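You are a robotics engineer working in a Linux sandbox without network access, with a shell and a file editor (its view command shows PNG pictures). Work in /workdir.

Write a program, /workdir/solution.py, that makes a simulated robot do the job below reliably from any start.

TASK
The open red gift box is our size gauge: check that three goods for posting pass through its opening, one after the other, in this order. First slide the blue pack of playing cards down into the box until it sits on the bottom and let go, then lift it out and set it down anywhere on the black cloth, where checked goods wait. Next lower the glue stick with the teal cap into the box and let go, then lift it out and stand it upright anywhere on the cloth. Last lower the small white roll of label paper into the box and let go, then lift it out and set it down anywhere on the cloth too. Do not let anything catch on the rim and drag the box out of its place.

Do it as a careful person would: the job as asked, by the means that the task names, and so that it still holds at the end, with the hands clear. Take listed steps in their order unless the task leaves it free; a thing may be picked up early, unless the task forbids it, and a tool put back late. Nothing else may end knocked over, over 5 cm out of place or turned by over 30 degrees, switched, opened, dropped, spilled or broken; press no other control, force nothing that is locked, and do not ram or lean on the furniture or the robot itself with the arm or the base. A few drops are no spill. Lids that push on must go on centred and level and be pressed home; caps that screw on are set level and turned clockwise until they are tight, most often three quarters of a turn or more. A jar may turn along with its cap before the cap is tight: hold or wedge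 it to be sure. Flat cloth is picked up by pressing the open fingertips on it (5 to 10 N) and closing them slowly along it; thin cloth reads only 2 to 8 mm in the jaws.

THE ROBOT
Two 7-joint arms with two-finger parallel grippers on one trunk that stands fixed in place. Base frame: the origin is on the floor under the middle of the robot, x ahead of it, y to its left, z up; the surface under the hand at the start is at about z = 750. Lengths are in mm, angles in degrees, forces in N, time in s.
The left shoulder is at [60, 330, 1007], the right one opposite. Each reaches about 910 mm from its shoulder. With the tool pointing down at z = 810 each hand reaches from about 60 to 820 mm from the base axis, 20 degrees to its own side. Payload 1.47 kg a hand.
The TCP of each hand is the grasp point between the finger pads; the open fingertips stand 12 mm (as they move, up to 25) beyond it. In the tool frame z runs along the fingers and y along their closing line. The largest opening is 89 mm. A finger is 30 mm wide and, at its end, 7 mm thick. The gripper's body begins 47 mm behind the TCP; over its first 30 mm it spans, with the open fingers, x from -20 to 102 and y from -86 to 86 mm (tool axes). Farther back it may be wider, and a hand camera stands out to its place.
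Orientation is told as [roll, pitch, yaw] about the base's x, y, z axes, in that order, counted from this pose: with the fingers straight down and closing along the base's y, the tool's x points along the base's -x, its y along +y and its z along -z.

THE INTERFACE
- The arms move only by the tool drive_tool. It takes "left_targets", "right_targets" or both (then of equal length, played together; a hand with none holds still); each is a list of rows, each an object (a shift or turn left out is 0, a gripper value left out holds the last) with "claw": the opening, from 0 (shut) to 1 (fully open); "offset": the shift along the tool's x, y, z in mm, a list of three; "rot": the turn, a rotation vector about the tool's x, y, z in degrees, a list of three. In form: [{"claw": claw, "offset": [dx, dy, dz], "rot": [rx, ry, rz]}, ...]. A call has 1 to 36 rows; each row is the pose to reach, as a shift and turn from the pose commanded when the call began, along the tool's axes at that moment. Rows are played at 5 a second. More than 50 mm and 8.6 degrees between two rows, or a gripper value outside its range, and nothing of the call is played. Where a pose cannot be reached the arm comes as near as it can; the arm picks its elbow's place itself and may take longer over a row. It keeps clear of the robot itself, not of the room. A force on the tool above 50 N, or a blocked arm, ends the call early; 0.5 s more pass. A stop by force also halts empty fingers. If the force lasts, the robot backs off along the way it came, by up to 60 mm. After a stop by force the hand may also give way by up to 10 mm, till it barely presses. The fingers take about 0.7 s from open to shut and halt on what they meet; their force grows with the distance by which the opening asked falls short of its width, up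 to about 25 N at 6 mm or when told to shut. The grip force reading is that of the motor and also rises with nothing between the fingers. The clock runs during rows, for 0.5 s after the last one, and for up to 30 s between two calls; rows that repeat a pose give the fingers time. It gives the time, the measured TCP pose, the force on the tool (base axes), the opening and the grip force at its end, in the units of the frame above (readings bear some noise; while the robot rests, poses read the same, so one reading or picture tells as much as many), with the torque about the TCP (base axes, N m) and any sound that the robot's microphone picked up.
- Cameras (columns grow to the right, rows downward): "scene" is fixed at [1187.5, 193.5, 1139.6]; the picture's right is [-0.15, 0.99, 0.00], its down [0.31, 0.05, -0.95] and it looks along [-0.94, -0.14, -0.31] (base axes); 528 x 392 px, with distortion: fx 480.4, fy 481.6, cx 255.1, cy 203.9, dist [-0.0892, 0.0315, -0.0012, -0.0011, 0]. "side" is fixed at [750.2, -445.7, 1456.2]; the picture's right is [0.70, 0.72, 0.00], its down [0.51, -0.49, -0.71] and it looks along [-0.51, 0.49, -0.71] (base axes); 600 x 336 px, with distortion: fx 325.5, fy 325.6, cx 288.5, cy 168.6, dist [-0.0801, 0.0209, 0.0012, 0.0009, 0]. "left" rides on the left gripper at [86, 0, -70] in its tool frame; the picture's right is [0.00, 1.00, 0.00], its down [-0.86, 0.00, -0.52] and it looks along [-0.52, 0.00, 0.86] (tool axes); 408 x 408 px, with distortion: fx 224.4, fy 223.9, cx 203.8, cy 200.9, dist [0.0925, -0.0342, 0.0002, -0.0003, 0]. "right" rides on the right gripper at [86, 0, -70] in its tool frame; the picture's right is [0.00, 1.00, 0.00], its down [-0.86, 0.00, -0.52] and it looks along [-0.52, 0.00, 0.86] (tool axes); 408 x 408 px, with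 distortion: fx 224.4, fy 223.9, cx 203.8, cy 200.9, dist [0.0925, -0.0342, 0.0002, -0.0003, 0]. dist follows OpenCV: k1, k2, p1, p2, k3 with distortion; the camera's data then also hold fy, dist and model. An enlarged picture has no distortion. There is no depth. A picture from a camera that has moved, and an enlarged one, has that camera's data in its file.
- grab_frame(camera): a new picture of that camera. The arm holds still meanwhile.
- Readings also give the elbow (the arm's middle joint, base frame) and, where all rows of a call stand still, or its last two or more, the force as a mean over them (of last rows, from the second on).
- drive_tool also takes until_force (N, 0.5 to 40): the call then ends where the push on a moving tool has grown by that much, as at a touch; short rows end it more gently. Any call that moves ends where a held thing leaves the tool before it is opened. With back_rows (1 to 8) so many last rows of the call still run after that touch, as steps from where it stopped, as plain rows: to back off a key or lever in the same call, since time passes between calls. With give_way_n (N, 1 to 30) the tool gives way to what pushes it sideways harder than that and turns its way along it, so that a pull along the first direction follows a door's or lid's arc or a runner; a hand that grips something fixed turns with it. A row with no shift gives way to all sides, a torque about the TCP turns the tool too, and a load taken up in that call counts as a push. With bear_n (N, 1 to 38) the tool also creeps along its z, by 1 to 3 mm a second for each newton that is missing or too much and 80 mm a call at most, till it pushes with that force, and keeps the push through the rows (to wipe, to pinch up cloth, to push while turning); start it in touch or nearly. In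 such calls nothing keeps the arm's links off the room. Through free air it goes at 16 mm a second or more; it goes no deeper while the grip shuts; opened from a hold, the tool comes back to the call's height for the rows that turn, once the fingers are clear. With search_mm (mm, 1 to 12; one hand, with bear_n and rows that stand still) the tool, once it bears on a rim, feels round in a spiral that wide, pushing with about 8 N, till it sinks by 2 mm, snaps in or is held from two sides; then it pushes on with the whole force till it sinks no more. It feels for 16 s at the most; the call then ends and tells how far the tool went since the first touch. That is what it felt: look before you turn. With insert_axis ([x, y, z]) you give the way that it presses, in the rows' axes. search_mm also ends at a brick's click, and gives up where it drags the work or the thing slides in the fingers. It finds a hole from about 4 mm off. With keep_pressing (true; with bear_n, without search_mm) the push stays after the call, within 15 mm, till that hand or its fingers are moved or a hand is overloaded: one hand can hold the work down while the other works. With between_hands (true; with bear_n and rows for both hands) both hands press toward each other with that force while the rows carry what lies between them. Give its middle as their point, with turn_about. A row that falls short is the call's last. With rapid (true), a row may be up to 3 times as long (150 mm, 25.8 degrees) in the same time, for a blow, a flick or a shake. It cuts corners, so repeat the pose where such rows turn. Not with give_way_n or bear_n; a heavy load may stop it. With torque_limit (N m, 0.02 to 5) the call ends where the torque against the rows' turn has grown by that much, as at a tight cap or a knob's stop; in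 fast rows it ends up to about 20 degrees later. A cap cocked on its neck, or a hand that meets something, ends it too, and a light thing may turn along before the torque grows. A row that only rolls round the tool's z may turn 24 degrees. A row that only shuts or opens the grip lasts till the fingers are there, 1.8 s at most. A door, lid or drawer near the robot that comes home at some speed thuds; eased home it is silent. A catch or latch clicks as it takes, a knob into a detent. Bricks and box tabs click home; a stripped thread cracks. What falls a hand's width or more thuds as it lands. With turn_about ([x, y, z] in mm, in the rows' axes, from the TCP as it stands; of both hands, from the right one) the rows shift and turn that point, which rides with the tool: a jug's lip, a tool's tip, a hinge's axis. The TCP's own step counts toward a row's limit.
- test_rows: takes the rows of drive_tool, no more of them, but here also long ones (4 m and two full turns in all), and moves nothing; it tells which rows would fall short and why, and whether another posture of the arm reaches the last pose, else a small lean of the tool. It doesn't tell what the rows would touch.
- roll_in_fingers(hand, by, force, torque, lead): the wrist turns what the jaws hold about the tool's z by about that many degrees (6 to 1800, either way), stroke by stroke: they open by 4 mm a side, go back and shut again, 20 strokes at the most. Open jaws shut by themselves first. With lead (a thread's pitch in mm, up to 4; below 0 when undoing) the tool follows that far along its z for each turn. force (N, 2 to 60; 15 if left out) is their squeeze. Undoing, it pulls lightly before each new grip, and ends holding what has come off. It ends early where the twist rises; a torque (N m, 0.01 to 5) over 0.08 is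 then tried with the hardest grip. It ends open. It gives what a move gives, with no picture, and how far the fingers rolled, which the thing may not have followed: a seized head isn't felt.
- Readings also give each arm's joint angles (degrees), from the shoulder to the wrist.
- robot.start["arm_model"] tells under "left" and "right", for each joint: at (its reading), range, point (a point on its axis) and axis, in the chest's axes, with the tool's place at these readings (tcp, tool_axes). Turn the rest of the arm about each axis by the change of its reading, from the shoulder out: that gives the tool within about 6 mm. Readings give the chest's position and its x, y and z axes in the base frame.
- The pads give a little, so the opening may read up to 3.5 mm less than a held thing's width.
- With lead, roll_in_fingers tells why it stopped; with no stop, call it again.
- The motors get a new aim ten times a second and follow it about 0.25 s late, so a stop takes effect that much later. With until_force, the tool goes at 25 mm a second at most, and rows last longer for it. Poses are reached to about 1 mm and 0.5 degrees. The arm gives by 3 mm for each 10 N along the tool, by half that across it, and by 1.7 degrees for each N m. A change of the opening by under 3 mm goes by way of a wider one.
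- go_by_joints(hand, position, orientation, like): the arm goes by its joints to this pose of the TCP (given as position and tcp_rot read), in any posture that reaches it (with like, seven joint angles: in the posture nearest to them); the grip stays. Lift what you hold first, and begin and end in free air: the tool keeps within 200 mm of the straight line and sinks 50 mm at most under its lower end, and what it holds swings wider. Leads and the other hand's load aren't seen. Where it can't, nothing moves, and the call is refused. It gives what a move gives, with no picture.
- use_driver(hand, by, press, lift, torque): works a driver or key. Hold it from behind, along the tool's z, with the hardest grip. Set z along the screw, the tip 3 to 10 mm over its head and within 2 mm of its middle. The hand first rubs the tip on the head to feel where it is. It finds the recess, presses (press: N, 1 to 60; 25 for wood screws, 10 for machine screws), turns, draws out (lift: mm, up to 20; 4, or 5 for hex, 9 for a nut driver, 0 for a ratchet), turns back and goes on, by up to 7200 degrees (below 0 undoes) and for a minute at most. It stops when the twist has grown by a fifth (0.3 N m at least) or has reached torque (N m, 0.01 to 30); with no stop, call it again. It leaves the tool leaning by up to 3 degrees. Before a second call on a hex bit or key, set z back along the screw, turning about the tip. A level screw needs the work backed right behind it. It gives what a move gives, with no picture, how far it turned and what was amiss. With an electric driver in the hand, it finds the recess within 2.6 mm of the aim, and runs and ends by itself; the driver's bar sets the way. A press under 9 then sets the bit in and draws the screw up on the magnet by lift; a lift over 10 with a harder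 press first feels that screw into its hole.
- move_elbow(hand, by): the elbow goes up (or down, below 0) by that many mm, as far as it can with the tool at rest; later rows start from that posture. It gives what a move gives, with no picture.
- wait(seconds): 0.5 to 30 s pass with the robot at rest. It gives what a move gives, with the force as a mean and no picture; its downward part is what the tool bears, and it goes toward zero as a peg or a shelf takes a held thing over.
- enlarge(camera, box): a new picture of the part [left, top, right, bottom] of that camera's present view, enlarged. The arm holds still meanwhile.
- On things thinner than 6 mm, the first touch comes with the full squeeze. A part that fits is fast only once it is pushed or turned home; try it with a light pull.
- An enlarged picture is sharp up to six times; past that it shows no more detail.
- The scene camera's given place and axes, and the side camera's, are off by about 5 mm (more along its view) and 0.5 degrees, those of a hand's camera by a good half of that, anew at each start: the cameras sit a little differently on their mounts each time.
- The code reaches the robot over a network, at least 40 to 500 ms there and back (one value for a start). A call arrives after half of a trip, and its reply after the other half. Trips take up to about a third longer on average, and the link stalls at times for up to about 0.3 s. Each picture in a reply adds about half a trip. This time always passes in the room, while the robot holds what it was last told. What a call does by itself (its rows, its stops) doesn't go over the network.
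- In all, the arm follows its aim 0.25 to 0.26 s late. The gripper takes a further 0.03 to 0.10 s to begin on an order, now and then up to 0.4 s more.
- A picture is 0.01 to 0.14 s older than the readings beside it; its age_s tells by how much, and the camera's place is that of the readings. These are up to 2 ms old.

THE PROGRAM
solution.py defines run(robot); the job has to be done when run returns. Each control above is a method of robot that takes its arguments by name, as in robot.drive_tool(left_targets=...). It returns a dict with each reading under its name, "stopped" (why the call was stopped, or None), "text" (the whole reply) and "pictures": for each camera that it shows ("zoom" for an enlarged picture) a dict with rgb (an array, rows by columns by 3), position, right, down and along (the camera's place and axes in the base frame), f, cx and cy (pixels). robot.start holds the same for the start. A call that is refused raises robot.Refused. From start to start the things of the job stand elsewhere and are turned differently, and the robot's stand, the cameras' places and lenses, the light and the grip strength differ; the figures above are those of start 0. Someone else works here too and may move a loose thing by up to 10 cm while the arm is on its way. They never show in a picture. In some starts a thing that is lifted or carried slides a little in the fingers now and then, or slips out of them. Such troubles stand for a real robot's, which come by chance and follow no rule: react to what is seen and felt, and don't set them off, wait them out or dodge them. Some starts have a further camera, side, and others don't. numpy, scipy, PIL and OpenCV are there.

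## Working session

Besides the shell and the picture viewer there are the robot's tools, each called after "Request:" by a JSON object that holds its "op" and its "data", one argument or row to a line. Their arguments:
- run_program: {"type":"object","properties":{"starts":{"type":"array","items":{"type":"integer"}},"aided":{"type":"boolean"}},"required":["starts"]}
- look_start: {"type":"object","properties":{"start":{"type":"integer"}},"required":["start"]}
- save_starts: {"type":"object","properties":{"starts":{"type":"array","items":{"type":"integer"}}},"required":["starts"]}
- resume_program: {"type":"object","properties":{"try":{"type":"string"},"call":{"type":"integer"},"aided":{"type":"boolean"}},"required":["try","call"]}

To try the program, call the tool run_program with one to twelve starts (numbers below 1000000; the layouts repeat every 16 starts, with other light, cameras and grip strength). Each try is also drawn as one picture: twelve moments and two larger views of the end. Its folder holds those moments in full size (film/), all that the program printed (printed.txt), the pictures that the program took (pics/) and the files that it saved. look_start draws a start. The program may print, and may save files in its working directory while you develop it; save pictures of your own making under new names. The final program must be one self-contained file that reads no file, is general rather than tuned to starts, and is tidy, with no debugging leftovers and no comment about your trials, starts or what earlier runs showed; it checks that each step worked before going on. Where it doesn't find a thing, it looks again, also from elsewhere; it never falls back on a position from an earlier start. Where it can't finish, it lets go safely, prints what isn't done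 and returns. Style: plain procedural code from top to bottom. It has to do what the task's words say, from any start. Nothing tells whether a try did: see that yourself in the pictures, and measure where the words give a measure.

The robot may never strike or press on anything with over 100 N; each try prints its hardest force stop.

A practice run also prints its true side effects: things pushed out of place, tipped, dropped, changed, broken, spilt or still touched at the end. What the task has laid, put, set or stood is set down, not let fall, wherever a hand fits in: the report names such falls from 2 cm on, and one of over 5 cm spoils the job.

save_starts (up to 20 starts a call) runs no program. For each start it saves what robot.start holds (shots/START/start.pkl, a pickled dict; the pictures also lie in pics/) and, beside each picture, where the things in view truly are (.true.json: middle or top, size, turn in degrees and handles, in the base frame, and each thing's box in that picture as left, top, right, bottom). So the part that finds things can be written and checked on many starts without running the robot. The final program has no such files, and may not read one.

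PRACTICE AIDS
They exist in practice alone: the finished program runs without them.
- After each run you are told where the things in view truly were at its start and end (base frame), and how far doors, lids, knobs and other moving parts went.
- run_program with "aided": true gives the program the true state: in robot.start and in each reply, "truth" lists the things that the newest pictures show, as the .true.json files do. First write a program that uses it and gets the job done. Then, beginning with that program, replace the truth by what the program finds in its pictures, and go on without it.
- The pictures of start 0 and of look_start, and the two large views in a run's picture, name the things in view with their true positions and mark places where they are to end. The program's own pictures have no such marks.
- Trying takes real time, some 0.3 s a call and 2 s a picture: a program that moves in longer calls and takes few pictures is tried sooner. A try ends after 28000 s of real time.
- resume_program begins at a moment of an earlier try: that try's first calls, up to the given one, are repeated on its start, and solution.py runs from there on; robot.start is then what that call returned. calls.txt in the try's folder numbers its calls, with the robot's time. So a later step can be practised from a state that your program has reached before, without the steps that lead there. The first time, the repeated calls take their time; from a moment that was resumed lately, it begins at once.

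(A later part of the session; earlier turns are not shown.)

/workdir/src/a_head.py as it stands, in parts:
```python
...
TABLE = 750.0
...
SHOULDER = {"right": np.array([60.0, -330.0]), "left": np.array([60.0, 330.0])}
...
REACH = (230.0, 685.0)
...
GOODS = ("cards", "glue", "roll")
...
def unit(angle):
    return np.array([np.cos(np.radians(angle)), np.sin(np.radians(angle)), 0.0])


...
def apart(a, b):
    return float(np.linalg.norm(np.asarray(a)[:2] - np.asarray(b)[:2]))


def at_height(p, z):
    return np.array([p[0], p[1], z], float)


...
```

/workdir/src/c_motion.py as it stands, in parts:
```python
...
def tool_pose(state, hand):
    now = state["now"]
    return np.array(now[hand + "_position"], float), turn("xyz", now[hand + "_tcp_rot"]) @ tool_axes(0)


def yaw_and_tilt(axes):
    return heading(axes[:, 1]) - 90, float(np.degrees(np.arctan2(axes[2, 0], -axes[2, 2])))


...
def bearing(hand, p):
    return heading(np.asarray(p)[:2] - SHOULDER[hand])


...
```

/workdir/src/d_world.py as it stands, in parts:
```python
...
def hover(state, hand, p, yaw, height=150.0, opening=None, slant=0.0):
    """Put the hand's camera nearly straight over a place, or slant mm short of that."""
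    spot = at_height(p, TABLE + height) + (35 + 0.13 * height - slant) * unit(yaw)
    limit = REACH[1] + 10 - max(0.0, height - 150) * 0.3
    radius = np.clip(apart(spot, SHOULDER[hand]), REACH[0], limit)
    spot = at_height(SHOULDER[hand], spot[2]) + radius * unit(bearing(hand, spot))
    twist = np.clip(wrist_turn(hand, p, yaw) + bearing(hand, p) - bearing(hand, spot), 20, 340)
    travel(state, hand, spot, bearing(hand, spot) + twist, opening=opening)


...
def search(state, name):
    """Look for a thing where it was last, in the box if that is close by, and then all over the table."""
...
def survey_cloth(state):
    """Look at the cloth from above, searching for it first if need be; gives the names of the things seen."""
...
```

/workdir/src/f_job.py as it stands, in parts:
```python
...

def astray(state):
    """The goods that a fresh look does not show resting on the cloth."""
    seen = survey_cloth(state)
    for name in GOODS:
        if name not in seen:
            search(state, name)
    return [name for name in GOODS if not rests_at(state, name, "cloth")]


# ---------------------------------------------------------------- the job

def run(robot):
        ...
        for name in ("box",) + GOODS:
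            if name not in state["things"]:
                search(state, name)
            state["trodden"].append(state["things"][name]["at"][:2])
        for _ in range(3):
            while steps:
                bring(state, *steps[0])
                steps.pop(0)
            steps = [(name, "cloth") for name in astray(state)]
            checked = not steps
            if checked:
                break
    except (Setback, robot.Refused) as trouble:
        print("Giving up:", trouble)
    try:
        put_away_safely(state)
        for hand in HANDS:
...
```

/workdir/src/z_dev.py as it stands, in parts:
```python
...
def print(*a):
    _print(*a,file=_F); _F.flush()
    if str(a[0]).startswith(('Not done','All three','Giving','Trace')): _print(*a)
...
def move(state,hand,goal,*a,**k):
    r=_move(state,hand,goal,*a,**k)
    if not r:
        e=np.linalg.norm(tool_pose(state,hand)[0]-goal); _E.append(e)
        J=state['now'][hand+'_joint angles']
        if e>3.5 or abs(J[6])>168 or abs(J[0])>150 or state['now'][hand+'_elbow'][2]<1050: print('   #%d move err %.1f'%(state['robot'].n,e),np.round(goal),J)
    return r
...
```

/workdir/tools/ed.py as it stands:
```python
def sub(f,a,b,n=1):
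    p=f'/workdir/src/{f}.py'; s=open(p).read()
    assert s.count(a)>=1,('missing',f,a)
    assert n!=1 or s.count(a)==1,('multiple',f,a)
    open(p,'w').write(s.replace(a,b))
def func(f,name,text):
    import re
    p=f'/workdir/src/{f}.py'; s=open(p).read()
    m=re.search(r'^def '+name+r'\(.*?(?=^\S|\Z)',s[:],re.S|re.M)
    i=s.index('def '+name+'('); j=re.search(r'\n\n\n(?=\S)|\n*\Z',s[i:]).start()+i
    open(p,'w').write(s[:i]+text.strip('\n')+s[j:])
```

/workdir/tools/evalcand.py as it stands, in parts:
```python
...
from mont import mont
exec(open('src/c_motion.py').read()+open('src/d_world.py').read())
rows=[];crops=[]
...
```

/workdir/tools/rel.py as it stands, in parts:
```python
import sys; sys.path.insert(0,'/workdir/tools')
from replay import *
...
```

```bash
cd /workdir && cat src/b_vision.py
```

```text
# ---------------------------------------------------------------- pictures

def wood_tone(rgb):
    """Colour ratios and brightness of the table's wood, the reference for all other colours."""
    pixels = rgb[:230].reshape(-1, 3) + 2.0
    u, v = np.log(pixels[:, 0] / pixels[:, 1]), np.log(pixels[:, 2] / pixels[:, 1])
    wood = (u > 0.0) & (u < 0.7) & (u - v > 0.28) & (v < -0.1) & (pixels[:, 1] > 35)
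    if wood.sum() < 4000:
        return np.array([0.30, -0.38, 95.0])
    return np.array([np.median(u[wood]), np.median(v[wood]), np.median(pixels[wood, 1])])


def project(view, points):
    local = (points - view["at"]) @ view["axes"]
    return local[:, :2] / np.maximum(local[:, 2:], 5.0) * view["f"] + view["centre"]


def on_plane(view, pixel, z):
    ray = view["axes"] @ np.append((np.asarray(pixel) - view["centre"]) / view["f"], 1.0)
    return view["at"] + ray * (z - view["at"][2]) / min(ray[2], -0.05)


def paint(image, pixels, value, origin=(0, 0)):
    hull = cv2.convexHull(np.round(np.clip(pixels - origin, -2000, 2000) * 16).astype(np.int32))
    cv2.fillConvexPoly(image, hull, value, shift=4)


def finger_zone(view, tcp, axes, opening):
    """The part of a hand camera's picture in which its own gripper may show."""
    zone = np.zeros(view["size"], np.uint8)
    tip, inner = tip_length(opening), opening / 2
    for side in (-1, 1):
        plate = block((-19, 19), (side * (inner - 4), side * (inner + 17)), (tip + 4, tip - 45))
        links = block((-22, 22), (side * (inner - 4), side * (inner + 30)), (tip - 34,))
        links = np.vstack([links, block((-22, 22), (side * 4, side * 92), (-50,))])
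        for part in (plate, links):
            paint(zone, project(view, part @ axes.T + tcp), 1)
    return zone > 0


def ramp(value, edge, width):
    return np.clip((value - edge) / width, -1.0, 1.0)


def without_print(rate, size):
    """Close over the lettering and highlights inside a coloured patch."""
    rate = cv2.morphologyEx(rate.astype(np.float32), cv2.MORPH_CLOSE, np.ones((size, size)))
    return np.where(ndimage.binary_erosion(ndimage.binary_fill_holes(rate > 0), iterations=2), 1.0, rate)


def read_picture(picture, tone, mount, tcp, axes, opening):
    """Straighten a hand camera's picture and rate each pixel from -1 to 1 for each colour."""
    rgb, f = picture["rgb"], picture["f"]
    lens = np.array([[f, 0, picture["cx"]], [0, picture.get("fy", f), picture["cy"]], [0, 0, 1]])
    plain = np.array([[f, 0, picture["cx"]], [0, f, picture["cy"]], [0, 0, 1]])
    maps = cv2.initUndistortRectifyMap(lens, np.array(picture.get("dist", np.zeros(5)), float), None, plain,
                                       rgb.shape[1::-1], cv2.CV_32FC1)
    image = cv2.remap(cv2.GaussianBlur(rgb.astype(np.float32), (0, 0), 0.6), *maps, cv2.INTER_LINEAR) + 2.0
    shown = cv2.remap(np.ones(rgb.shape[:2], np.float32), *maps, cv2.INTER_LINEAR) > 0.99
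    camera = np.column_stack([picture["right"], picture["down"], picture["along"]])
    view = {"at": picture["position"] + axes @ mount, "axes": camera, "f": f, "size": rgb.shape[:2],
            "centre": np.array([picture["cx"], picture["cy"]]), "tcp": tcp, "tool": axes}
    body_edge = project(view, tcp + np.array([[24.0, 0.0, -47.0]]) @ axes.T)[0, 1]
    shown[int(body_edge) - 12:] = False

    glare = ramp(image.min(axis=2), 236, 6)
    u = np.log(image[..., 0] / image[..., 1]) - tone[0] + 0.30
    v = np.log(image[..., 2] / image[..., 1]) - tone[1] - 0.37
    light = image[..., 1] / tone[2]
    blue = np.minimum(ramp(np.minimum(v - u, 1.6 * v), 0.30, 0.16), ramp(image[..., 2] / tone[2], 0.22, 0.08))
    teal = np.minimum.reduce([ramp(-u, 0.25, 0.2), ramp(-u - 2 * v, 0.1, 0.2), ramp(light, 0.25, 0.08)])
    red = np.minimum(ramp(u, 0.62, 0.15), ramp(image[..., 0] / tone[2], 0.45, 0.1))
    grey = np.minimum.reduce([ramp(v - u, -0.40, 0.1), -blue, -teal])
    lining = np.maximum(np.minimum(grey, ramp(light, 0.72, 0.1)), glare)
    paper = np.maximum(np.minimum(ramp(v - u, -0.33, 0.1), np.minimum(lining, ramp(light, 1.0, 0.2))), glare)
    blue, teal = without_print(blue, 9), without_print(teal, 3)

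    zone = finger_zone(view, tcp, axes, opening)
    finger = zone & (light < 0.8) & (np.maximum(blue, teal) < 0)
    view["shown"] = shown & ~ndimage.binary_dilation(finger, iterations=2)
    view["open"] = shown & ~zone
    view["light"] = light
    view["wood"] = (np.abs(u - 0.30) < 0.16) & (np.abs(v + 0.40) < 0.2)
    view["dark"] = (np.abs(u) < 0.2) & (np.abs(v - 0.05) < 0.2) & (light < 0.72)
    covered = np.maximum(blue, teal) > 0
    view["bare"] = view["wood"] | view["dark"] | (red > 0)
    rates = {"blue": np.where(red > 0, 0, blue), "teal": teal, "paper": np.where(red > 0, 0, paper),
             "label": np.where(teal > 0, 0.5, np.where(red > 0, 0, lining)),
             "print": np.where(teal > 0, 1.0, np.minimum(lining, 0)),
             "red": np.where(covered, 0, red), "lining": np.where(covered | view["dark"], 0, lining)}
    view["rates"] = {colour: (rate * view["shown"]).astype(np.float32) for colour, rate in rates.items()}
    return view


def cover(view, thing):
    """The window of the picture around a thing, and in it the number of the part that each pixel shows."""
    parts = PARTS[thing["name"]]
    shapes = [project(view, points @ thing["axes"].T + thing["at"]) for _, points in parts]
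    limit = np.array(view["size"][::-1])
    low = np.clip(np.vstack(shapes).min(axis=0) - 10, 0, limit - 1).astype(int)
    high = np.clip(np.vstack(shapes).max(axis=0) + 11, low + 1, limit).astype(int)
    labels = np.zeros((high - low)[::-1], np.uint8)
    # The parts are stacked along the thing's z, and nearer ones hide farther ones.
    eye = (view["at"] - thing["at"]) @ thing["axes"][:, 2]
    for index in np.argsort([-abs(points[:, 2].mean() - eye) for _, points in parts]):
        paint(labels, shapes[index], int(index) + 1, low)
    return np.s_[low[1]:high[1], low[0]:high[0]], labels


def agreement(views, thing):
    """How well the pictures show the thing's colours where this pose puts them."""
    total = 0.0
    for view in views:
        window, labels = cover(view, thing)
        for number, (colour, _) in enumerate(PARTS[thing["name"]], 1):
            total += float(view["rates"][colour][window][labels == number].sum())
    return total


def fit(views, build, start, steps):
    """Vary the numbers that build a thing until its outline agrees best with the pictures."""
    best = np.array(start, float)
    for scale in (1.0, 0.3):
        simplex = np.vstack([best, best + np.diag(steps) * scale])
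        best = minimize(lambda x: -agreement(views, build(x)), best, method="Nelder-Mead",
                        options={"initial_simplex": simplex, "xatol": 0.1, "fatol": 2.0, "maxfev": 80 * len(best)}).x
    return dict(judge(views[0], build(best)), score=agreement(views, build(best)))


def judge(view, thing):
    """Add how much of the thing is in view, how well it is filled, and what lies around it."""
    window, labels = cover(view, thing)
    shown, inside = view["shown"][window], labels > 0
    whole = cv2.contourArea(cv2.convexHull(project(view, corners(thing)).astype(np.float32)))
    ring = ndimage.binary_dilation(inside, iterations=7) & ~ndimage.binary_dilation(inside, iterations=2) & shown
    rates = [view["rates"][colour][window] for colour, _ in PARTS[thing["name"]]]
    rated = sum(np.abs(rate[labels == number]).sum() for number, rate in enumerate(rates, 1))
    key = view["rates"][KEY_COLOUR[thing["name"]]][window]
    thing["ray"] = thing["at"] - view["at"]
    thing["seen"] = min(1.0, (inside & shown).sum() / max(whole, 1.0))
    thing["score"] = agreement([view], thing)
    thing["fill"] = thing["score"] / max(rated, 1.0)
    thing["spill"] = float((key[ring] > 0).mean()) if ring.any() else 1.0
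    thing["alone"] = float(view["bare"][window][ring].mean()) if ring.any() else 0.0
    thing["on_table"] = float((view["wood"] | view["dark"])[window][ring].mean()) if ring.any() else 0.0
    return thing


KEY_COLOUR = {"cards": "blue", "glue": "teal", "roll": "paper", "box": "lining"}
KEY_AREA = {"cards": (500, 18000), "glue": (150, 3000), "roll": (350, 4500), "box": (3500, 40000)}


def refine(views, guess):
    """Fit a guess's place, and its turn and its lean if it has any."""
    name, rest = guess["name"], guess["rest"]
    start = [*guess["at"][:2], guess["yaw"], *guess["lean"]]
    free = (5 if name == "cards" else 4) if any(guess["lean"]) else (3 if RESTS[name][rest][1] else 2)

    def build(x):
        x = np.r_[x, start[free:]]
        return resting(name, rest, x[:2], x[2], guess["ground"], np.clip(x[3:], -80, 80))

    return fit(views, build, start[:free], [6, 6, 10, 10, 10][:free])


def fits_at_patch(views, name, pixel, box, rest, lean=(0, 0), on_rim=False):
    """The two best fits, for one way of resting, to a patch of the thing's colour in the first view."""
    guesses = []
    for yaw in range(0, 360 if any(lean) else max(RESTS[name][rest][1], 1), 20):
        model = resting(name, rest, (0, 0), yaw, RIM if on_rim else TABLE, lean)
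        patch = model["axes"] @ PARTS[name][-1][1].mean(axis=0)
        xy = on_plane(views[0], pixel, model["at"][2] + patch[2]) - patch
        guesses.append(resting(name, rest, xy, yaw, RIM if on_rim else ground_at(xy, box), lean))
    guesses.sort(key=lambda guess: -agreement(views, guess))
    return [refine(views, guess) for guess in guesses[:2]]


def best_fit(views, name, pixel, box):
    """The likeliest pose for a patch of the thing's colour. Only what is propped on the box can cross its walls."""
    def worth(thing):
        likelihood = 1.2 if thing["rest"] == next(iter(RESTS[name])) and len(views) == 1 else 1.0
        if any(thing["lean"]) or thing["ground"] == RIM:
            possible = over_wall(thing, box) > -8 and corners(thing)[:, 2].max() > RIM
            likelihood *= 0.95 if any(thing["lean"]) else 0.98
        else:
            possible = box is None or over_wall(thing, box) < 6
        return thing["score"] * likelihood * (1.0 if possible else 0.5)

    fits = [thing for rest in RESTS[name] for thing in fits_at_patch(views, name, pixel, box, rest)]
    best = max(fits, key=worth)
    if box is not None and over_wall(best, box) > -40:
        if len(views) > 1 or over_wall(best, box) > 3 or best["spill"] > 0.03 or best["rest"] in ("side", "end"):
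            rest = "flat" if name == "cards" else "lying"
            fits += fits_at_patch(views, name, pixel, box, rest, on_rim=True)
            for lean in LEANS[name]:
                fits += fits_at_patch(views, name, pixel, box, rest, lean)
    return max(fits, key=worth)


def patches(view, name):
    """The middles of the patches of a thing's colour that have about the thing's size."""
    mask = cv2.morphologyEx((view["rates"][KEY_COLOUR[name]] > 0).astype(np.uint8), cv2.MORPH_OPEN, np.ones((3, 3)))
    count, _, stats, middles = cv2.connectedComponentsWithStats(mask)
    found = []
    for i in range(1, count):
        place = on_plane(view, middles[i], TABLE + 25)
        depth = (place - view["at"]) @ view["axes"][:, 2]
        area = stats[i, cv2.CC_STAT_AREA] * (depth / view["f"]) ** 2
        if depth < 520 and place[0] > 120 and KEY_AREA[name][0] < area < KEY_AREA[name][1]:
            found.append(middles[i])
    return found


def silhouette(view, shapes, grow):
    """The pixels that convex shapes cover, each given by its corners, and grow pixels more."""
    mask = np.zeros(view["size"], np.uint8)
    for points in shapes:
        if ((points - view["at"]) @ view["axes"][:, 2]).min() > 10:
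            paint(mask, project(view, points), 1)
    return ndimage.binary_dilation(mask, iterations=grow)


def hide(view, mask):
    view["shown"] = view["shown"] & ~mask
    for rate in view["rates"].values():
        rate[mask] = 0


def roll_in_box(view, box):
    """The white roll on the box's white bottom, standing or lying; it shows only from nearly above."""
    if judge(view, dict(box))["seen"] < 0.7 or apart(view["at"], box["at"]) > 0.45 * (view["at"][2] - RIM):
        return None
    shade = np.log(view["light"])
    return standing_roll(view, box, shade) or lying_roll(view, box, shade)


def standing_roll(view, box, shade):
    """On its end the roll shows a dark core in an evenly bright ring."""
    def ring(radius):
        pixels = [project(view, tops + radius * unit(angle)).T[::-1] for angle in range(0, 360, 30)]
        return np.array([ndimage.map_coordinates(shade, each, order=1, mode="nearest") for each in pixels])

    tops = block(np.arange(-48, 49, 1.5), np.arange(-39, 40, 1.5), (FLOOR + 52,)) @ box["axes"].T + at_height(box["at"], 0)
    face = np.vstack([ring(9.5), ring(12.5)])
    contrast = face.min(axis=0) - np.ptp(face, axis=0) - ring(4.0).mean(axis=0)
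    return judge(view, resting("roll", "upright", tops[contrast.argmax()], 0, FLOOR)) if contrast.max() > 0.08 else None


def lying_roll(view, box, shade):
    """On its side the roll is a bright patch with a sharp edge all round."""
    inside = ndimage.binary_erosion(silhouette(view, [box_opening(box)], 1), iterations=4) & view["shown"]
    around = ndimage.gaussian_filter(shade * inside, 3) / np.maximum(ndimage.gaussian_filter(inside * 1.0, 3), 1e-3)
    rate = 0.7 * ramp(shade, around + 0.006, 0.04) + 0.3 * ramp(shade, np.percentile(shade[inside], 78), 0.1)
    bright = dict(view, rates={"paper": (rate * inside).astype(np.float32)})
    fits = []
    for yaw in box["yaw"] + np.arange(0, 180, 20):
        guesses = [resting("roll", "lying", box["at"] + box["axes"] @ [x, y, 0], yaw, FLOOR)
                   for x, y in product(range(-48, 49, 6), range(-36, 37, 6))]
        guesses = [guess for guess in guesses if beyond_wall(corners(guess), box).max() < 3]
        guesses.sort(key=lambda guess: agreement([bright], guess) * edge_share(view, shade, guess))
        roll = refine([bright], guesses[-1])
        if edge_share(view, shade, roll) > 0.68:
            fits.append(roll)
    return max(fits, key=lambda roll: roll["score"], default=None)


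def edge_share(view, shade, thing):
    """The share of a thing's outline along which the picture turns sharply darker towards the outside."""
    window, labels = cover(view, thing)
    depth = ndimage.distance_transform_edt(labels) - ndimage.distance_transform_edt(labels == 0)
    slope = sum(a * b for a, b in zip(np.gradient(shade[window]), np.gradient(ndimage.gaussian_filter(depth, 1.5))))
    return float((ndimage.maximum_filter(slope, 5)[np.abs(depth) <= 1] > 0.022).mean())
```

```bash
cd /workdir && cat src/e_plan.py; cat tools/ed.py; cat tools/sum.sh
```

```text
# ---------------------------------------------------------------- room for the hand

def obstacles(state, without=None):
    """Points (x, y, height of the top) on the outlines of everything that stands on the table."""
    clutter = ndimage.binary_opening(state["map"] == CLUTTER, iterations=2) & (GRID[..., 0] > 280)
    outlines = [(GRID[clutter & ~ndimage.binary_erosion(clutter)], TABLE + 75)]
    for name, thing in state["things"].items():
        if name != without and not (state["held"] and state["held"]["name"] == name):
            outlines.append((footprint(thing), corners(thing)[:, 2].max()))
        if name == "box":
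            outlines.append((outline(box_opening(thing)[:, :2]), RIM))
    return np.vstack([np.c_[points, np.full(len(points), top)] for points, top in outlines])


def hand_parts(opening, tilt, load=None):
    """Blocks round the fingers, the rest of the hand and its load: x from, x to, half width, depth below the TCP."""
    tip, inner = tip_length(opening), opening / 2
    blocks = [block((-15, 15), (inner + 8.5,), (tip - 24, tip)),
              block((-15, 15), (inner + 14.5,), (tip - 43, tip - 24)),
              block((-18, 18), (inner + 32,), (-47, tip - 43)),
              block((-22, 22), (86,), (-77, -47)),
              block((0, 102), (45,), (-95, -47)),
              block((-45, 45), (62,), (-130, -77)),
              block((-48, 48), (50,), (-220, -130))]
    if load:
        blocks.append(corners(load))
    level = [points @ tool_axes(0, tilt).T @ tool_axes(0) for points in blocks]
    return [(p[:, 0].min(), p[:, 0].max(), p[:, 1].max(), p[:, 2].max()) for p in level]


def clearance(points, tcp, yaw, tilt, opening, load=None):
    """The least sideways gap between the obstacles and the hand, with its load, as it comes down to a pose."""
    parts = hand_parts(opening, tilt, load)
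    if max(part[3] for part in parts[2:7]) > tcp[2] - TABLE - 14:
        return -100.0
    local = (points - tcp) @ tool_axes(yaw)
    gap = 100.0
    for x0, x1, half, depth in parts:
        x, y, _ = local[local[:, 2] < depth + 2].T
        dx, dy = np.maximum(x0 - x, x - x1), np.abs(y) - half
        distances = np.hypot(np.maximum(dx, 0), np.maximum(dy, 0)) + np.minimum(np.maximum(dx, dy), 0)
        gap = min(gap, distances.min(initial=gap))
    return gap


def strain(state, hand, p, yaw):
    """A cost for turning the hand far, and most of all for turning it near the ends of its last joint."""
    twist = wrist_turn(hand, p, yaw)
    return 0.004 * abs(twist - present_twist(state, hand)) + 0.25 * max(0.0, abs(twist - 180) - 140)


def ways_to_grip(thing):
    """Heading, tilt and shift from the middle for each way of closing on the thing, with its width there and a cost."""
    name, size = thing["name"], SIZES[thing["name"]]
    if thing["rest"] == "upright":
        return [(yaw, 0.0, 0.0, size[0], 0.0) for yaw in range(0, 360, 15)]
    ways = []
    for k in range(3):
        if abs(thing["axes"][2, k]) < 0.3 and size[k] < 70 and (name == "cards" or k > 0):
            by_ends = name == "roll" and k == 2
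            for yaw in heading(thing["axes"][:, k]) + np.array([-90, 90]):
                step = 0.135 * np.ptp(corners(thing) @ unit(yaw))
                for tilt in (0.0, -25.0, 55.0) if name == "glue" else (0.0,):
                    ways += [(yaw, tilt, n * step, size[k], 2.0 * by_ends + 2.0 * abs(n)) for n in (0, -1, 1, -2, 2)]
    return ways


def plan_grips(state, hand, thing):
    """The grips on a thing for which this hand has room: deep ones, or else ones that stay above the box's rim."""
    points = obstacles(state, without=thing["name"])
    points = points[np.linalg.norm(points[:, :2] - thing["at"][:2], axis=1) < 260]
    top = corners(thing)[:, 2].max()
    depths = [(max(thing["ground"] + 2.5, top - 48), 0.0)]
    if depths[0][0] < RIM + 2.5 < (top - 7 if thing["rest"] in ("upright", "side", "end") else thing["at"][2] - 3):
        depths.append((RIM + 2.5, 12.0))
    grips = []
    for (yaw, tilt, shift, width, cost), (tips, shallow) in product(ways_to_grip(thing), depths):
        # The middle of the pads' ends goes to the chosen point of the thing.
        ends = at_height(thing["at"] + shift * unit(yaw), tips + 15 * abs(np.sin(np.radians(tilt))))
        tcp = ends - tip_length(width) * tool_axes(yaw, tilt)[:, 2]
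        if not reaches(hand, tcp, yaw, tilt):
            continue
        options = []
        for play in (12.0, 8.0, 5.5, 3.5):
            opening = min(FULL_OPEN, width + 2 * play)
            gap = clearance(points, tcp, yaw, tilt, opening)
            if gap > 2:
                options.append((min(gap, play) + 0.1 * min(gap, 25), opening))
        if options:
            value, opening = max(options)
            grips.append({"hand": hand, "tcp": tcp, "yaw": yaw, "tilt": tilt, "width": width, "opening": opening,
                          "value": value - cost - shallow - strain(state, hand, tcp, yaw)})
    return grips


def plan_draw(state, hand, thing):
    """Where to press on a thing with the shut fingertips, and how far to draw it to give the fingers room."""
    box, points = state["things"]["box"], obstacles(state, without=thing["name"])
    if beyond_wall(thing["at"], box) < 0:
        way = box["at"] - thing["at"]
    else:
        gaps = np.linalg.norm(points[:, None, :2] - footprint(thing), axis=2).min(axis=1)
        way = thing["at"] - points[gaps < gaps.min() + 6].mean(axis=0)
    length, way = np.clip(np.linalg.norm(way[:2]), 10, 28), unit(heading(way))
    lowest = resting(thing["name"], thing["rest"], thing["at"], 0, thing["ground"])
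    nudges = []
    for back, twist in product(np.arange(-12, 13, 2.0), range(0, 360, 15)):
        yaw = heading(way) + twist
        tcp = at_height(thing["at"] - back * way, corners(lowest)[:, 2].max() + tip_length(0))
        # What rolls moves half as far as the fingertips, whose end must stay over it.
        cover = back + 15 * abs(np.cos(np.radians(twist))) + 6 * abs(np.sin(np.radians(twist))) - 3
        draw = min(length, cover) * 2 if thing["rest"] == "lying" else length
        if draw > 8 and reaches(hand, tcp, yaw) and min(clearance(points, tcp + s * draw * way, yaw, 0.0, 0.0) for s in (0, 1)) > 2.5:
            nudges.append((draw - 0.8 * abs(back) - strain(state, hand, tcp, yaw), tuple(tcp), yaw, tuple(draw * way)))
    return max(nudges, default=None)


def plan_push(state, hand, thing):
    """Where the shut fingers come down behind a leaning thing, and how far they push it downhill, off the rim."""
    points, offsets = obstacles(state, without=thing["name"]), corners(thing) - corners(thing).mean(axis=0)
    way = -unit(heading(offsets[:, 2] @ offsets))
    tips = max(RIM + 3, corners(thing)[:, 2].max() - 18)
    tcp = at_height(corners(thing).mean(axis=0) + way * ((offsets @ way).min() - 15), tips + tip_length(0))
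    push = way * np.clip(over_wall(thing, state["things"]["box"]) + 20, 22, 45)
    pushes = [(-strain(state, hand, tcp, yaw), tuple(tcp), yaw, tuple(push)) for yaw in heading(way) + np.array([-90, 90])
              if reaches(hand, tcp, yaw) and clearance(points, tcp, yaw, 0.0, 0.0) > 2.5]
    return max(pushes, default=None)


def hold_from(thing, tcp, axes):
    """The thing in the tool's frame, once the shutting fingers have centred and squared it."""
    local = axes.T @ thing["axes"]
    across = local[:, np.argmax(np.abs(local[1]))]
    square = Rotation.align_vectors([[0, np.sign(across[1]), 0]], [across])[0].as_matrix()
    return dict(thing, at=axes.T @ (thing["at"] - tcp) * [1, 0, 1], axes=square @ local)


def levelling_tilt(hold):
    """The tilt of the hand that brings the held thing level for its way of resting."""
    up = hold["axes"] @ RESTS[hold["name"]][hold["rest"]][0][2]
    return float(np.degrees(np.arctan2(up[0], -up[2])))


def landing(hold, xy, yaw, ground):
    """The TCP at which the held thing, levelled, has its middle over xy and just touches the ground."""
    tilt = levelling_tilt(hold)
    parts = hand_parts(hold["width"], tilt, hold)
    return at_height(np.asarray(xy)[:2] - (tool_axes(yaw, tilt) @ hold["at"])[:2], ground + max(parts[0][3], parts[-1][3]))


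def spots(state, hand, hold, goal):
    """Places for the goal (box, cloth or table), each with its ground, a value and the hand's headings there."""
    things = state["things"]
    if goal == "box":
        return [(things["box"]["at"][:2], FLOOR, 0.0, things["box"]["yaw"] + np.arange(0, 360, 90))]
    radius = np.linalg.norm((corners(hold) - hold["at"])[:, :2], axis=1).max()
    depth = cloth_depth(state)
    if goal == "cloth":
        value = np.where(depth > radius + 12, 0.3 * np.minimum(depth, max(radius + 25, 75)), -np.inf)
        value -= 0.02 * np.linalg.norm(GRID - SHOULDER[hand], axis=-1)
    else:
        # Bare wood between the things and the cloth is certain to be table top.
        span = np.vstack([GRID[depth > 0], state["trodden"]]).astype(np.float32)
        inside = np.zeros(depth.shape, np.uint8)
        paint(inside, (span - GRID[0, 0])[:, ::-1] / CELL, 1)
        room = ndimage.distance_transform_edt(ndimage.binary_closing(state["map"] == WOOD, iterations=2)) * CELL
        value = np.where((room > radius + 15) & (inside > 0), 0.2 * np.minimum(room, radius + 50), -np.inf)
        value -= 0.03 * np.max([np.linalg.norm(GRID - SHOULDER[each], axis=-1) for each in HANDS], axis=0)
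    for name, thing in things.items():
        if name != hold["name"]:
            gap = np.linalg.norm(GRID - thing["at"][:2], axis=-1) - radius - {"box": 86, "cards": 57}.get(name, 30)
            value = np.where(gap > 10, value + 0.25 * np.minimum(gap, 70), -np.inf)
    found = []
    for index in np.argsort(-value, axis=None)[:np.isfinite(value).sum()]:
        xy = GRID.reshape(-1, 2)[index]
        usable = all(reaches(each, xy) for each in (HANDS if goal == "shared" else (hand,)))
        if usable and all(apart(xy, spot[0]) > 25 for spot in found):
            found.append((xy, TABLE + (2.0 if goal == "cloth" else 0.0), value.flat[index],
                          bearing(hand, xy) + np.arange(45, 330, 30)))
        if len(found) == 12:
            break
    return found


def plan_landing(state, hand, hold, goal):
    """The best place and heading at which this hand can set the thing down, or None."""
    points, tilt = obstacles(state, without=hold["name"]), levelling_tilt(hold)
    if not -45 < tilt < 72 or (goal == "box" and abs(tilt) > 20):
        return None
    others = [thing["at"] for name, thing in state["things"].items() if name not in ("box", hold["name"])]
    landings = []
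    for xy, ground, value, yaws in spots(state, hand, hold, goal):
        # A load that slips should not fall on another good.
        way = way_round(hand, state["things"][hold["name"]]["at"], at_height(xy, ground))
        value -= 6.0 * sum(np.linalg.norm(way - p[:2], axis=1).min() < 80 for p in others)
        near = points[np.linalg.norm(points[:, :2] - xy, axis=1) < 280]
        for yaw in yaws:
            tcp = landing(hold, xy, yaw, ground)
            gap = clearance(near, tcp, yaw, tilt, hold["width"] + 12, hold) if reaches(hand, tcp, yaw, tilt) else 0
            if gap > (2 if goal == "box" else 10):
                landings.append({"xy": xy, "ground": ground, "yaw": yaw,
                                 "value": value + 0.4 * min(gap, 30) - strain(state, hand, tcp, yaw)})
    return max(landings, key=lambda place: place["value"], default=None)


def plan_transfer(state, name, goal):
    """The grip to take the thing with and where to: the goal, or else a free place from which it can go on."""
    thing = state["things"][name]
    grips = [grip for hand in HANDS for grip in plan_grips(state, hand, thing)]
    grips.sort(key=lambda grip: 0.01 * apart(thing["at"], SHOULDER[grip["hand"]]) - grip["value"]
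               - 2 * (grip["hand"] == state["active"]))
    rest = "upright" if name == "glue" else thing["rest"]
    steps = [(goal, rest), ("shared", rest)]
    if rest != thing["rest"]:
        steps += [("table", rest), ("table", thing["rest"])]
    for target, rest in steps:
        tried = set()
        for grip in grips:
            hold = dict(hold_from(thing, grip["tcp"], tool_axes(grip["yaw"], grip["tilt"])), width=grip["width"], rest=rest)
            kind = (grip["hand"], grip["width"], round(levelling_tilt(hold) / 10), round(hold["at"][0] / 8))
            if kind not in tried and plan_landing(state, grip["hand"], hold, target):
                return dict(grip, target=target, rest=rest)
            tried.add(kind)
    return None

def sub(f,a,b,n=1):
    p=f'/workdir/src/{f}.py'; s=open(p).read()
    assert s.count(a)>=1,('missing',f,a)
    assert n!=1 or s.count(a)==1,('multiple',f,a)
    open(p,'w').write(s.replace(a,b))
def func(f,name,text):
    import re
    p=f'/workdir/src/{f}.py'; s=open(p).read()
    m=re.search(r'^def '+name+r'\(.*?(?=^\S|\Z)',s[:],re.S|re.M)
    i=s.index('def '+name+'('); j=re.search(r'\n\n\n(?=\S)|\n*\Z',s[i:]).start()+i
    open(p,'w').write(s[:i]+text.strip('\n')+s[j:])
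for d in /workdir/runs/$1_start*; do echo "== $(basename $d) looks $(grep -c '^L' $d/dev.txt)"; grep -E "Setback|STOP|MOVED|go_by|study|move err [0-9]|shared|table/|Giving|Trace|nudge|FAULT|glance.*False|astray -> \[.+\]" $d/dev.txt | cut -c1-150; grep held $d/dev.txt | python3 -c "
import sys,re
for l in sys.stdin:
    m=re.search(r'held (\w+) x(\S+) z(\S+) p(\S+).*true x(\S+) z(\S+) t(\d+)',l)
    if m and ((int(m[7])>2 and m[1]!='roll') or abs(float(m[2])-float(m[5]))>3 or abs(float(m[3])-float(m[6]))>3 or (m[1]=='cards' and float(m[6])>15)): print('   ',l.split()[0],l.split('||')[1].strip())
"; grep lower_to $d/dev.txt | awk '{printf "%s ",$4} END {print ""}'; done
```

```bash
cd /workdir && cat > /tmp/fix1.py <<'EOF'
import sys; sys.path.insert(0,'/workdir/tools')
from ed import *
func('c_motion','rise','''
def within_reach(hand, p):
    """The place itself, or else the nearest one that the arm reaches at that height."""
    farthest = REACH[1] + 10 - 0.35 * max(0.0, p[2] - TABLE - 150)
    radius = np.clip(apart(p, SHOULDER[hand]), REACH[0] - 10, farthest)
    return at_height(SHOULDER[hand], p[2]) + radius * unit(bearing(hand, p))


def rise(state, hand, z):
    """Go straight up. Where the arm is too short for that, the hand comes in once it is above the things."""
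    here, axes = tool_pose(state, hand)
    goals = [at_height(here, z)]
    if apart(within_reach(hand, goals[0]), here) > 1:
        goals = [at_height(here, min(z, TABLE + 150)), within_reach(hand, goals[0])]
    for goal in goals:
        if tool_pose(state, hand)[0][2] < goal[2] - 3:
            move(state, hand, goal, *yaw_and_tilt(axes), pace=30.0)
''')
sub('d_world','''    spot = at_height(p, TABLE + height) + (35 + 0.13 * height - slant) * unit(yaw)
    limit = REACH[1] + 10 - max(0.0, height - 150) * 0.3
    radius = np.clip(apart(spot, SHOULDER[hand]), REACH[0], limit)
    spot = at_height(SHOULDER[hand], spot[2]) + radius * unit(bearing(hand, spot))
''','''    spot = within_reach(hand, at_height(p, TABLE + height) + (35 + 0.13 * height - slant) * unit(yaw))
''')
sub('c_motion','REACH[0] - 10, farthest','REACH[0], farthest')
sub('f_job','''def astray(state):''','''def find_all(state):
    """Find the cloth, the box and the goods."""
    survey_cloth(state)
    for name in ("box",) + GOODS:
        if name not in state["things"]:
            search(state, name)
    state["trodden"] = [thing["at"][:2] for thing in state["things"].values()]


def astray(state):''')
sub('f_job','''# ---------------------------------------------------------------- the job
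''','''def patiently(step, state):
    """Begin a step anew after a setback, twice at the most."""
    for _ in range(2):
        try:
            return step(state)
        except Setback as setback:
            print("Setback:", setback)
    return step(state)


# ---------------------------------------------------------------- the job
''')
sub('f_job','''        survey_cloth(state)
        for name in ("box",) + GOODS:
            if name not in state["things"]:
                search(state, name)
            state["trodden"].append(state["things"][name]["at"][:2])
        for _ in range(3):''','''        patiently(find_all, state)
        for _ in range(3):''')
sub('f_job','for name in astray(state)]','for name in patiently(astray, state)]')
EOF
python3 /tmp/fix1.py && sed -n '/^L33/,$p' runs/023_start118/dev.txt | cut -c1-230 | head -90; sed -n 125,140p runs/023_start118/calls.txt | cut -c1-200
```

```text
L33 #118 250s l [354, 411, 816] w55 glance roll True fill 0.99 shift 4.2 seen 1.00
L34 #123 260s l [463, 73, 850] w31 | box 1,-1 0° || held roll x0.0 z11.1 p0.0 (true x-0.3 z14.5 t1)
   lower_to_touch left -> 3.8
L35 #132 276s l [454, 18, 901] w45 | box 0,-0 0° | roll 1,-1 1°
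   bring roll box -> None 
   plan roll cloth -> left cloth/lying yaw-98 tilt0 open55 v13.9
   #134 go_by_joints left [-44.6, -31.6, -1.4, 134.0, -0.5, 77.7, 0.5]
L36 #136 289s l [458, 18, 898] w55 | box 1,0 0° | roll 1,-1 0°
   plan roll cloth -> left cloth/lying yaw-99 tilt0 open55 v14.0
Setback: the fingers met something above the label roll
L37 #142 302s l [428, 12, 1011] w55 | box 0,-0 1° | roll -0,0 0°
   MOVED roll [463.0, 72.0, 770.0] -> [436.0, 79.0, 770.0] -60.0 90
   search roll -> None 
   plan roll cloth -> left cloth/lying yaw120 tilt0 open42 v1.6
L38 #144 308s l [408, 126, 900] w42 | box 1,-0 0° | roll -0,1 0°
   plan roll cloth -> left cloth/lying yaw-240 tilt0 open42 v2.0
L39 #151 326s l [617, -38, 853] w32 || held roll x-13.4 z12.0 p0.0 (true x-13.4 z11.7 t90)
   lower_to_touch left -> 0.6
L40 #159 341s l [664, -14, 900] w51 | roll 2,1 0°
   bring roll cloth -> None 
Giving up: the left arm fell short of a pose
   #162 move err 1.5 [669.  40. 970.] [25.5, 74.2, 2.1, -2.4, -2.3, 108.1, -136.2]
Not done: the last check of the cloth
move err rms 1.4 max 3.3
125 265.0 s drive_tool
126 267.5 s drive_tool
127 268.9 s drive_tool
128 270.3 s drive_tool
129 272.7 s drive_tool
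130 274.2 s move_elbow
131 276.2 s drive_tool
132 276.6 s grab_frame
133 280.8 s drive_tool
134 284.0 s go_by_joints
135 289.0 s drive_tool
136 289.4 s grab_frame
137 293.1 s drive_tool
138 295.4 s drive_tool
139 297.3 s drive_tool
140 299.7 s drive_tool
```

```bash
cd /workdir && cat src/z_dev.py; awk 'length>120 {print FILENAME": "FNR": "length}' src/[a-f]_*.py
```

```text
# ======== development wrapper ========
import pickle as _pk, time as _time, traceback as _tb
_N={'cards':'pack of cards','glue':'glue stick','roll':'thermal label roll','box':'gift box'}
_F=open('dev.txt','w'); _print=print
def print(*a):
    _print(*a,file=_F); _F.flush()
    if str(a[0]).startswith(('Not done','All three','Giving','Trace')): _print(*a)
_LOG=[]; _T={}; _last={}
def _truth(r):
    out={}
    for t in r.get('truth',[]) or []:
        for k,n in _N.items():
            if t['name']==n and 'centre' in t: out[k]=t
    return out
class _Robot:
    def __init__(s,r): s.r=r; s.start=r.start; s.Refused=r.Refused; s.n=0; _last['truth']=_truth(r.start)
    def __getattr__(s,k):
        f=getattr(s.r,k)
        def g(**a):
            s.n+=1; r=f(**a)
            if k=='go_by_joints': print('   #%d go_by_joints'%s.n,a['hand'],r[a['hand']+'_joint angles'])
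            if k in('grab_frame','enlarge'): _last['truth']=_truth(r)
            if r.get('stopped') and 'as much as was asked' not in r['stopped']: print('   #%d STOP'%s.n,r.get('clock'),r['stopped'][:90])
            for kk,v in r.items():
                if any(w in kk for w in('sound','heard','micro','short')): print('   #%d'%s.n,kk,v)
            return r
        return g
_view_of=view_of
def view_of(state,hand,picture):
    import copy
    snap={k:copy.deepcopy(v) for k,v in state.items() if k not in('robot','now')}
    snap['now']={k:v for k,v in state['now'].items() if k not in('pictures','truth','text')}
    _LOG.append(dict(state=snap,hand=hand,pic=dict(picture,rgb=cv2.imencode('.png',picture['rgb'])[1]),truth=_last['truth'],call=state['robot'].n))
    view=_view_of(state,hand,picture); _last['hand']=hand
    _last['head']='L%d #%d %.0fs %s %s w%.0f'%(len(_LOG)-1,state['robot'].n,state['now']['clock'],hand[0],np.round(view['tcp']).astype(int).tolist(),opening_of(state,hand))
    return view
def _moved(state):
    h=state['held']
    for n,t in _last['truth'].items():
        if n in _T and not(h and h['name']==n) and _T[n][1] and apart(t['centre'],_T[n][0]['centre'])>4: print('   MOVED',n,_T[n][0]['centre'],'->',t['centre'],t['yaw'],t['tilt'])
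        _T[n]=(t,not(h and h['name']==n))
    if h and h['name'] in _T: _T[h['name']]=(_T[h['name']][0],False)
_fit=fit
def fit(*a): _last['fit']=r=_fit(*a); return r
_still=still_there
def still_there(state,hand,thing):
    r=_still(state,hand,thing); a=_last['fit']; _LOG[-1]['glance']=thing
    print(_last['head'],'glance',thing['name'],r,'fill %.2f shift %.1f seen %.2f'%(a['fill'],apart(a['at'],thing['at']),a['seen'])); _moved(state); return r
_study=study
def study(state,hand,name):
    r=state['things'][name]
    _study(state,hand,name); c=state['things'][name]; t=_last['truth'].get(name)
    print(_last['head'],'study',name,r['rest'],np.round(r['lean']),'->',c['rest'],np.round(c['lean']),c['ground'],'fill %.2f'%c['fill'],t and (np.round(c['at']-t['centre']),t['tilt']))
_take_in=take_in
def take_in(state,view):
    seen=_take_in(state,view); T=_last['truth']; s=_last['head']
    for n in sorted(seen):
        c=state['things'][n]; t=T.get(n); tag=n+('' if c['rest']==list(RESTS[n])[0] else '/'+c['rest'])+('/lean' if any(c['lean']) else '/rim' if c['ground']==RIM else '')
        if t: s+=' | %s %.0f,%.0f'%(tag,*(c['at']-t['centre'])[:2])+(' dz%.0f'%(c['at'][2]-t['centre'][2]) if abs(c['at'][2]-t['centre'][2])>3 else '')+('' if c['rest']=='upright' else ' %.0f°'%wrap(c['yaw']-t['yaw'],180))
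        else: s+=' | %s @%.0f,%.0f'%(tag,*c['at'][:2])
    h=state['held']
    if h:
        s+=' || held %s x%.1f z%.1f p%.1f'%(h['name'],h['at'][0],h['at'][2],levelling_tilt(h))
        t=T.get(h['name'])
        if t: e=view['tool'].T@(np.array(t['centre'])-view['tcp']); s+=' (true x%.1f z%.1f t%s)'%(e[0],e[2],t['tilt'])
    print(s); _moved(state)
    return seen
def _wrap(name,show=True):
    f=globals()[name]
    def g(state,*a,**k):
        r=f(state,*a,**k)
        if name=='plan_transfer':
            q=r and '%s %s/%s yaw%.0f tilt%.0f open%.0f v%.1f'%tuple(r[z] for z in('hand','target','rest','yaw','tilt','opening','value'))
            if q!=_last.get('plan'): print('   plan',*a,'->',q)
            _last['plan']=q; return r
        print('  ',name,*[x for x in a if isinstance(x,str)],'->',(round(r,1) if isinstance(r,float) else r), np.round(state['mount'].get(a[0],0),1) if name=='calibrate' else '')
        return r
    globals()[name]=g
for _n in ('plan_transfer','calibrate','search','bring','nudge','astray'): _wrap(_n)
_drive=drive
def drive(state,hand,rows,**k):
    p=tool_pose(state,hand)[0]; r=_drive(state,hand,rows,**k)
    if 'bear_n' in k: print('   bear',np.round(p),'->',np.round(tool_pose(state,hand)[0]),state['now'][hand+'_wrist_force'],r)
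    return r
_move=move; _E=[]
def move(state,hand,goal,*a,**k):
    r=_move(state,hand,goal,*a,**k)
    if not r:
        e=np.linalg.norm(tool_pose(state,hand)[0]-goal); _E.append(e)
        J=state['now'][hand+'_joint angles']
        if e>3.5 or abs(J[6])>168 or abs(J[0])>150 or state['now'][hand+'_elbow'][2]<1050: print('   #%d move err %.1f'%(state['robot'].n,e),np.round(goal),J)
    return r
_ltt=lower_to_touch
def lower_to_touch(state,hand,xy,yaw,tilt,ground):
    h=state['held']
    if _last.get('fault')==h['name'] and ground==FLOOR:
        _last['fault']=None; rng=_last['rng']
        d=rng.uniform(*FAULT_R)*(1.6 if h['name']=='glue' else 1)*unit(rng.uniform(0,360)); p=tool_pose(state,hand)[0]+d
        if FAULT_AT: a=FAULT_AT.pop(0); d=a[0]*unit(yaw)+a[1]*unit(yaw+90); p=tool_pose(state,hand)[0]+d
        print('   FAULT drop',h['name'],np.round(d))
        move(state,hand,p,yaw+rng.uniform(-FAULT_YAW,FAULT_YAW),tilt+(rng.uniform(-8,8) if h['name']=='glue' else 0))
        state['robot'].drive_tool(**{hand+'_targets':[{'claw':min(1,(h['width']+25)/89)}]*3})
        set_fingers(state,hand,0)
    z=landing(h,xy,yaw,ground)[2]; r=_ltt(state,hand,xy,yaw,tilt,ground)
    print('   lower_to_touch',hand,'->','%.1f%s'%(tool_pose(state,hand)[0][2]-z,'' if r else 'X')); return r
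FAULTS=[]; FAULT_AT=[]; FAULT_YAW=30; FAULT_R=(0,60); SEED=0
#FAULTS
_bring=bring
def bring(state,name,goal):
    if not FAULTS: return _bring(state,name,goal)
    _last['rng']=np.random.default_rng(SEED+int(abs(state['robot'].start['left_position'][1])*100+abs(state['robot'].start['left_wrist_force'][0])*1e4))
    for n in FAULTS:
        if n in _last.get('dead',()): continue
        try: _last['fault']=n; _bring(state,n,'box'); _bring(state,n,'cloth')
        except Setback as e: print('Giving up on',n); _last['dead']=_last.get('dead',())+(n,)
    put_away_safely(state); raise _Over()
class _Over(Exception): pass
_run=run
def run(robot):
    try: _run(_Robot(robot))
    except _Over: pass
    except Exception: print(_tb.format_exc())
    finally:
        print('move err rms %.1f max %.1f'%(np.sqrt(np.mean(np.square(_E+[0]))),max(_E+[0])))
        import gzip; _pk.dump(_LOG,gzip.open('log.pkl.gz','wb',3))
src/a_head.py: 73: 125
src/a_head.py: 85: 122
src/a_head.py: 106: 122
src/b_vision.py: 244: 123
src/c_motion.py: 84: 123
src/d_world.py: 150: 130
src/d_world.py: 151: 125
src/d_world.py: 177: 127
src/e_plan.py: 114: 134
src/e_plan.py: 126: 122
src/e_plan.py: 149: 123
src/e_plan.py: 220: 124
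src/f_job.py: 62: 137
src/f_job.py: 103: 125
```

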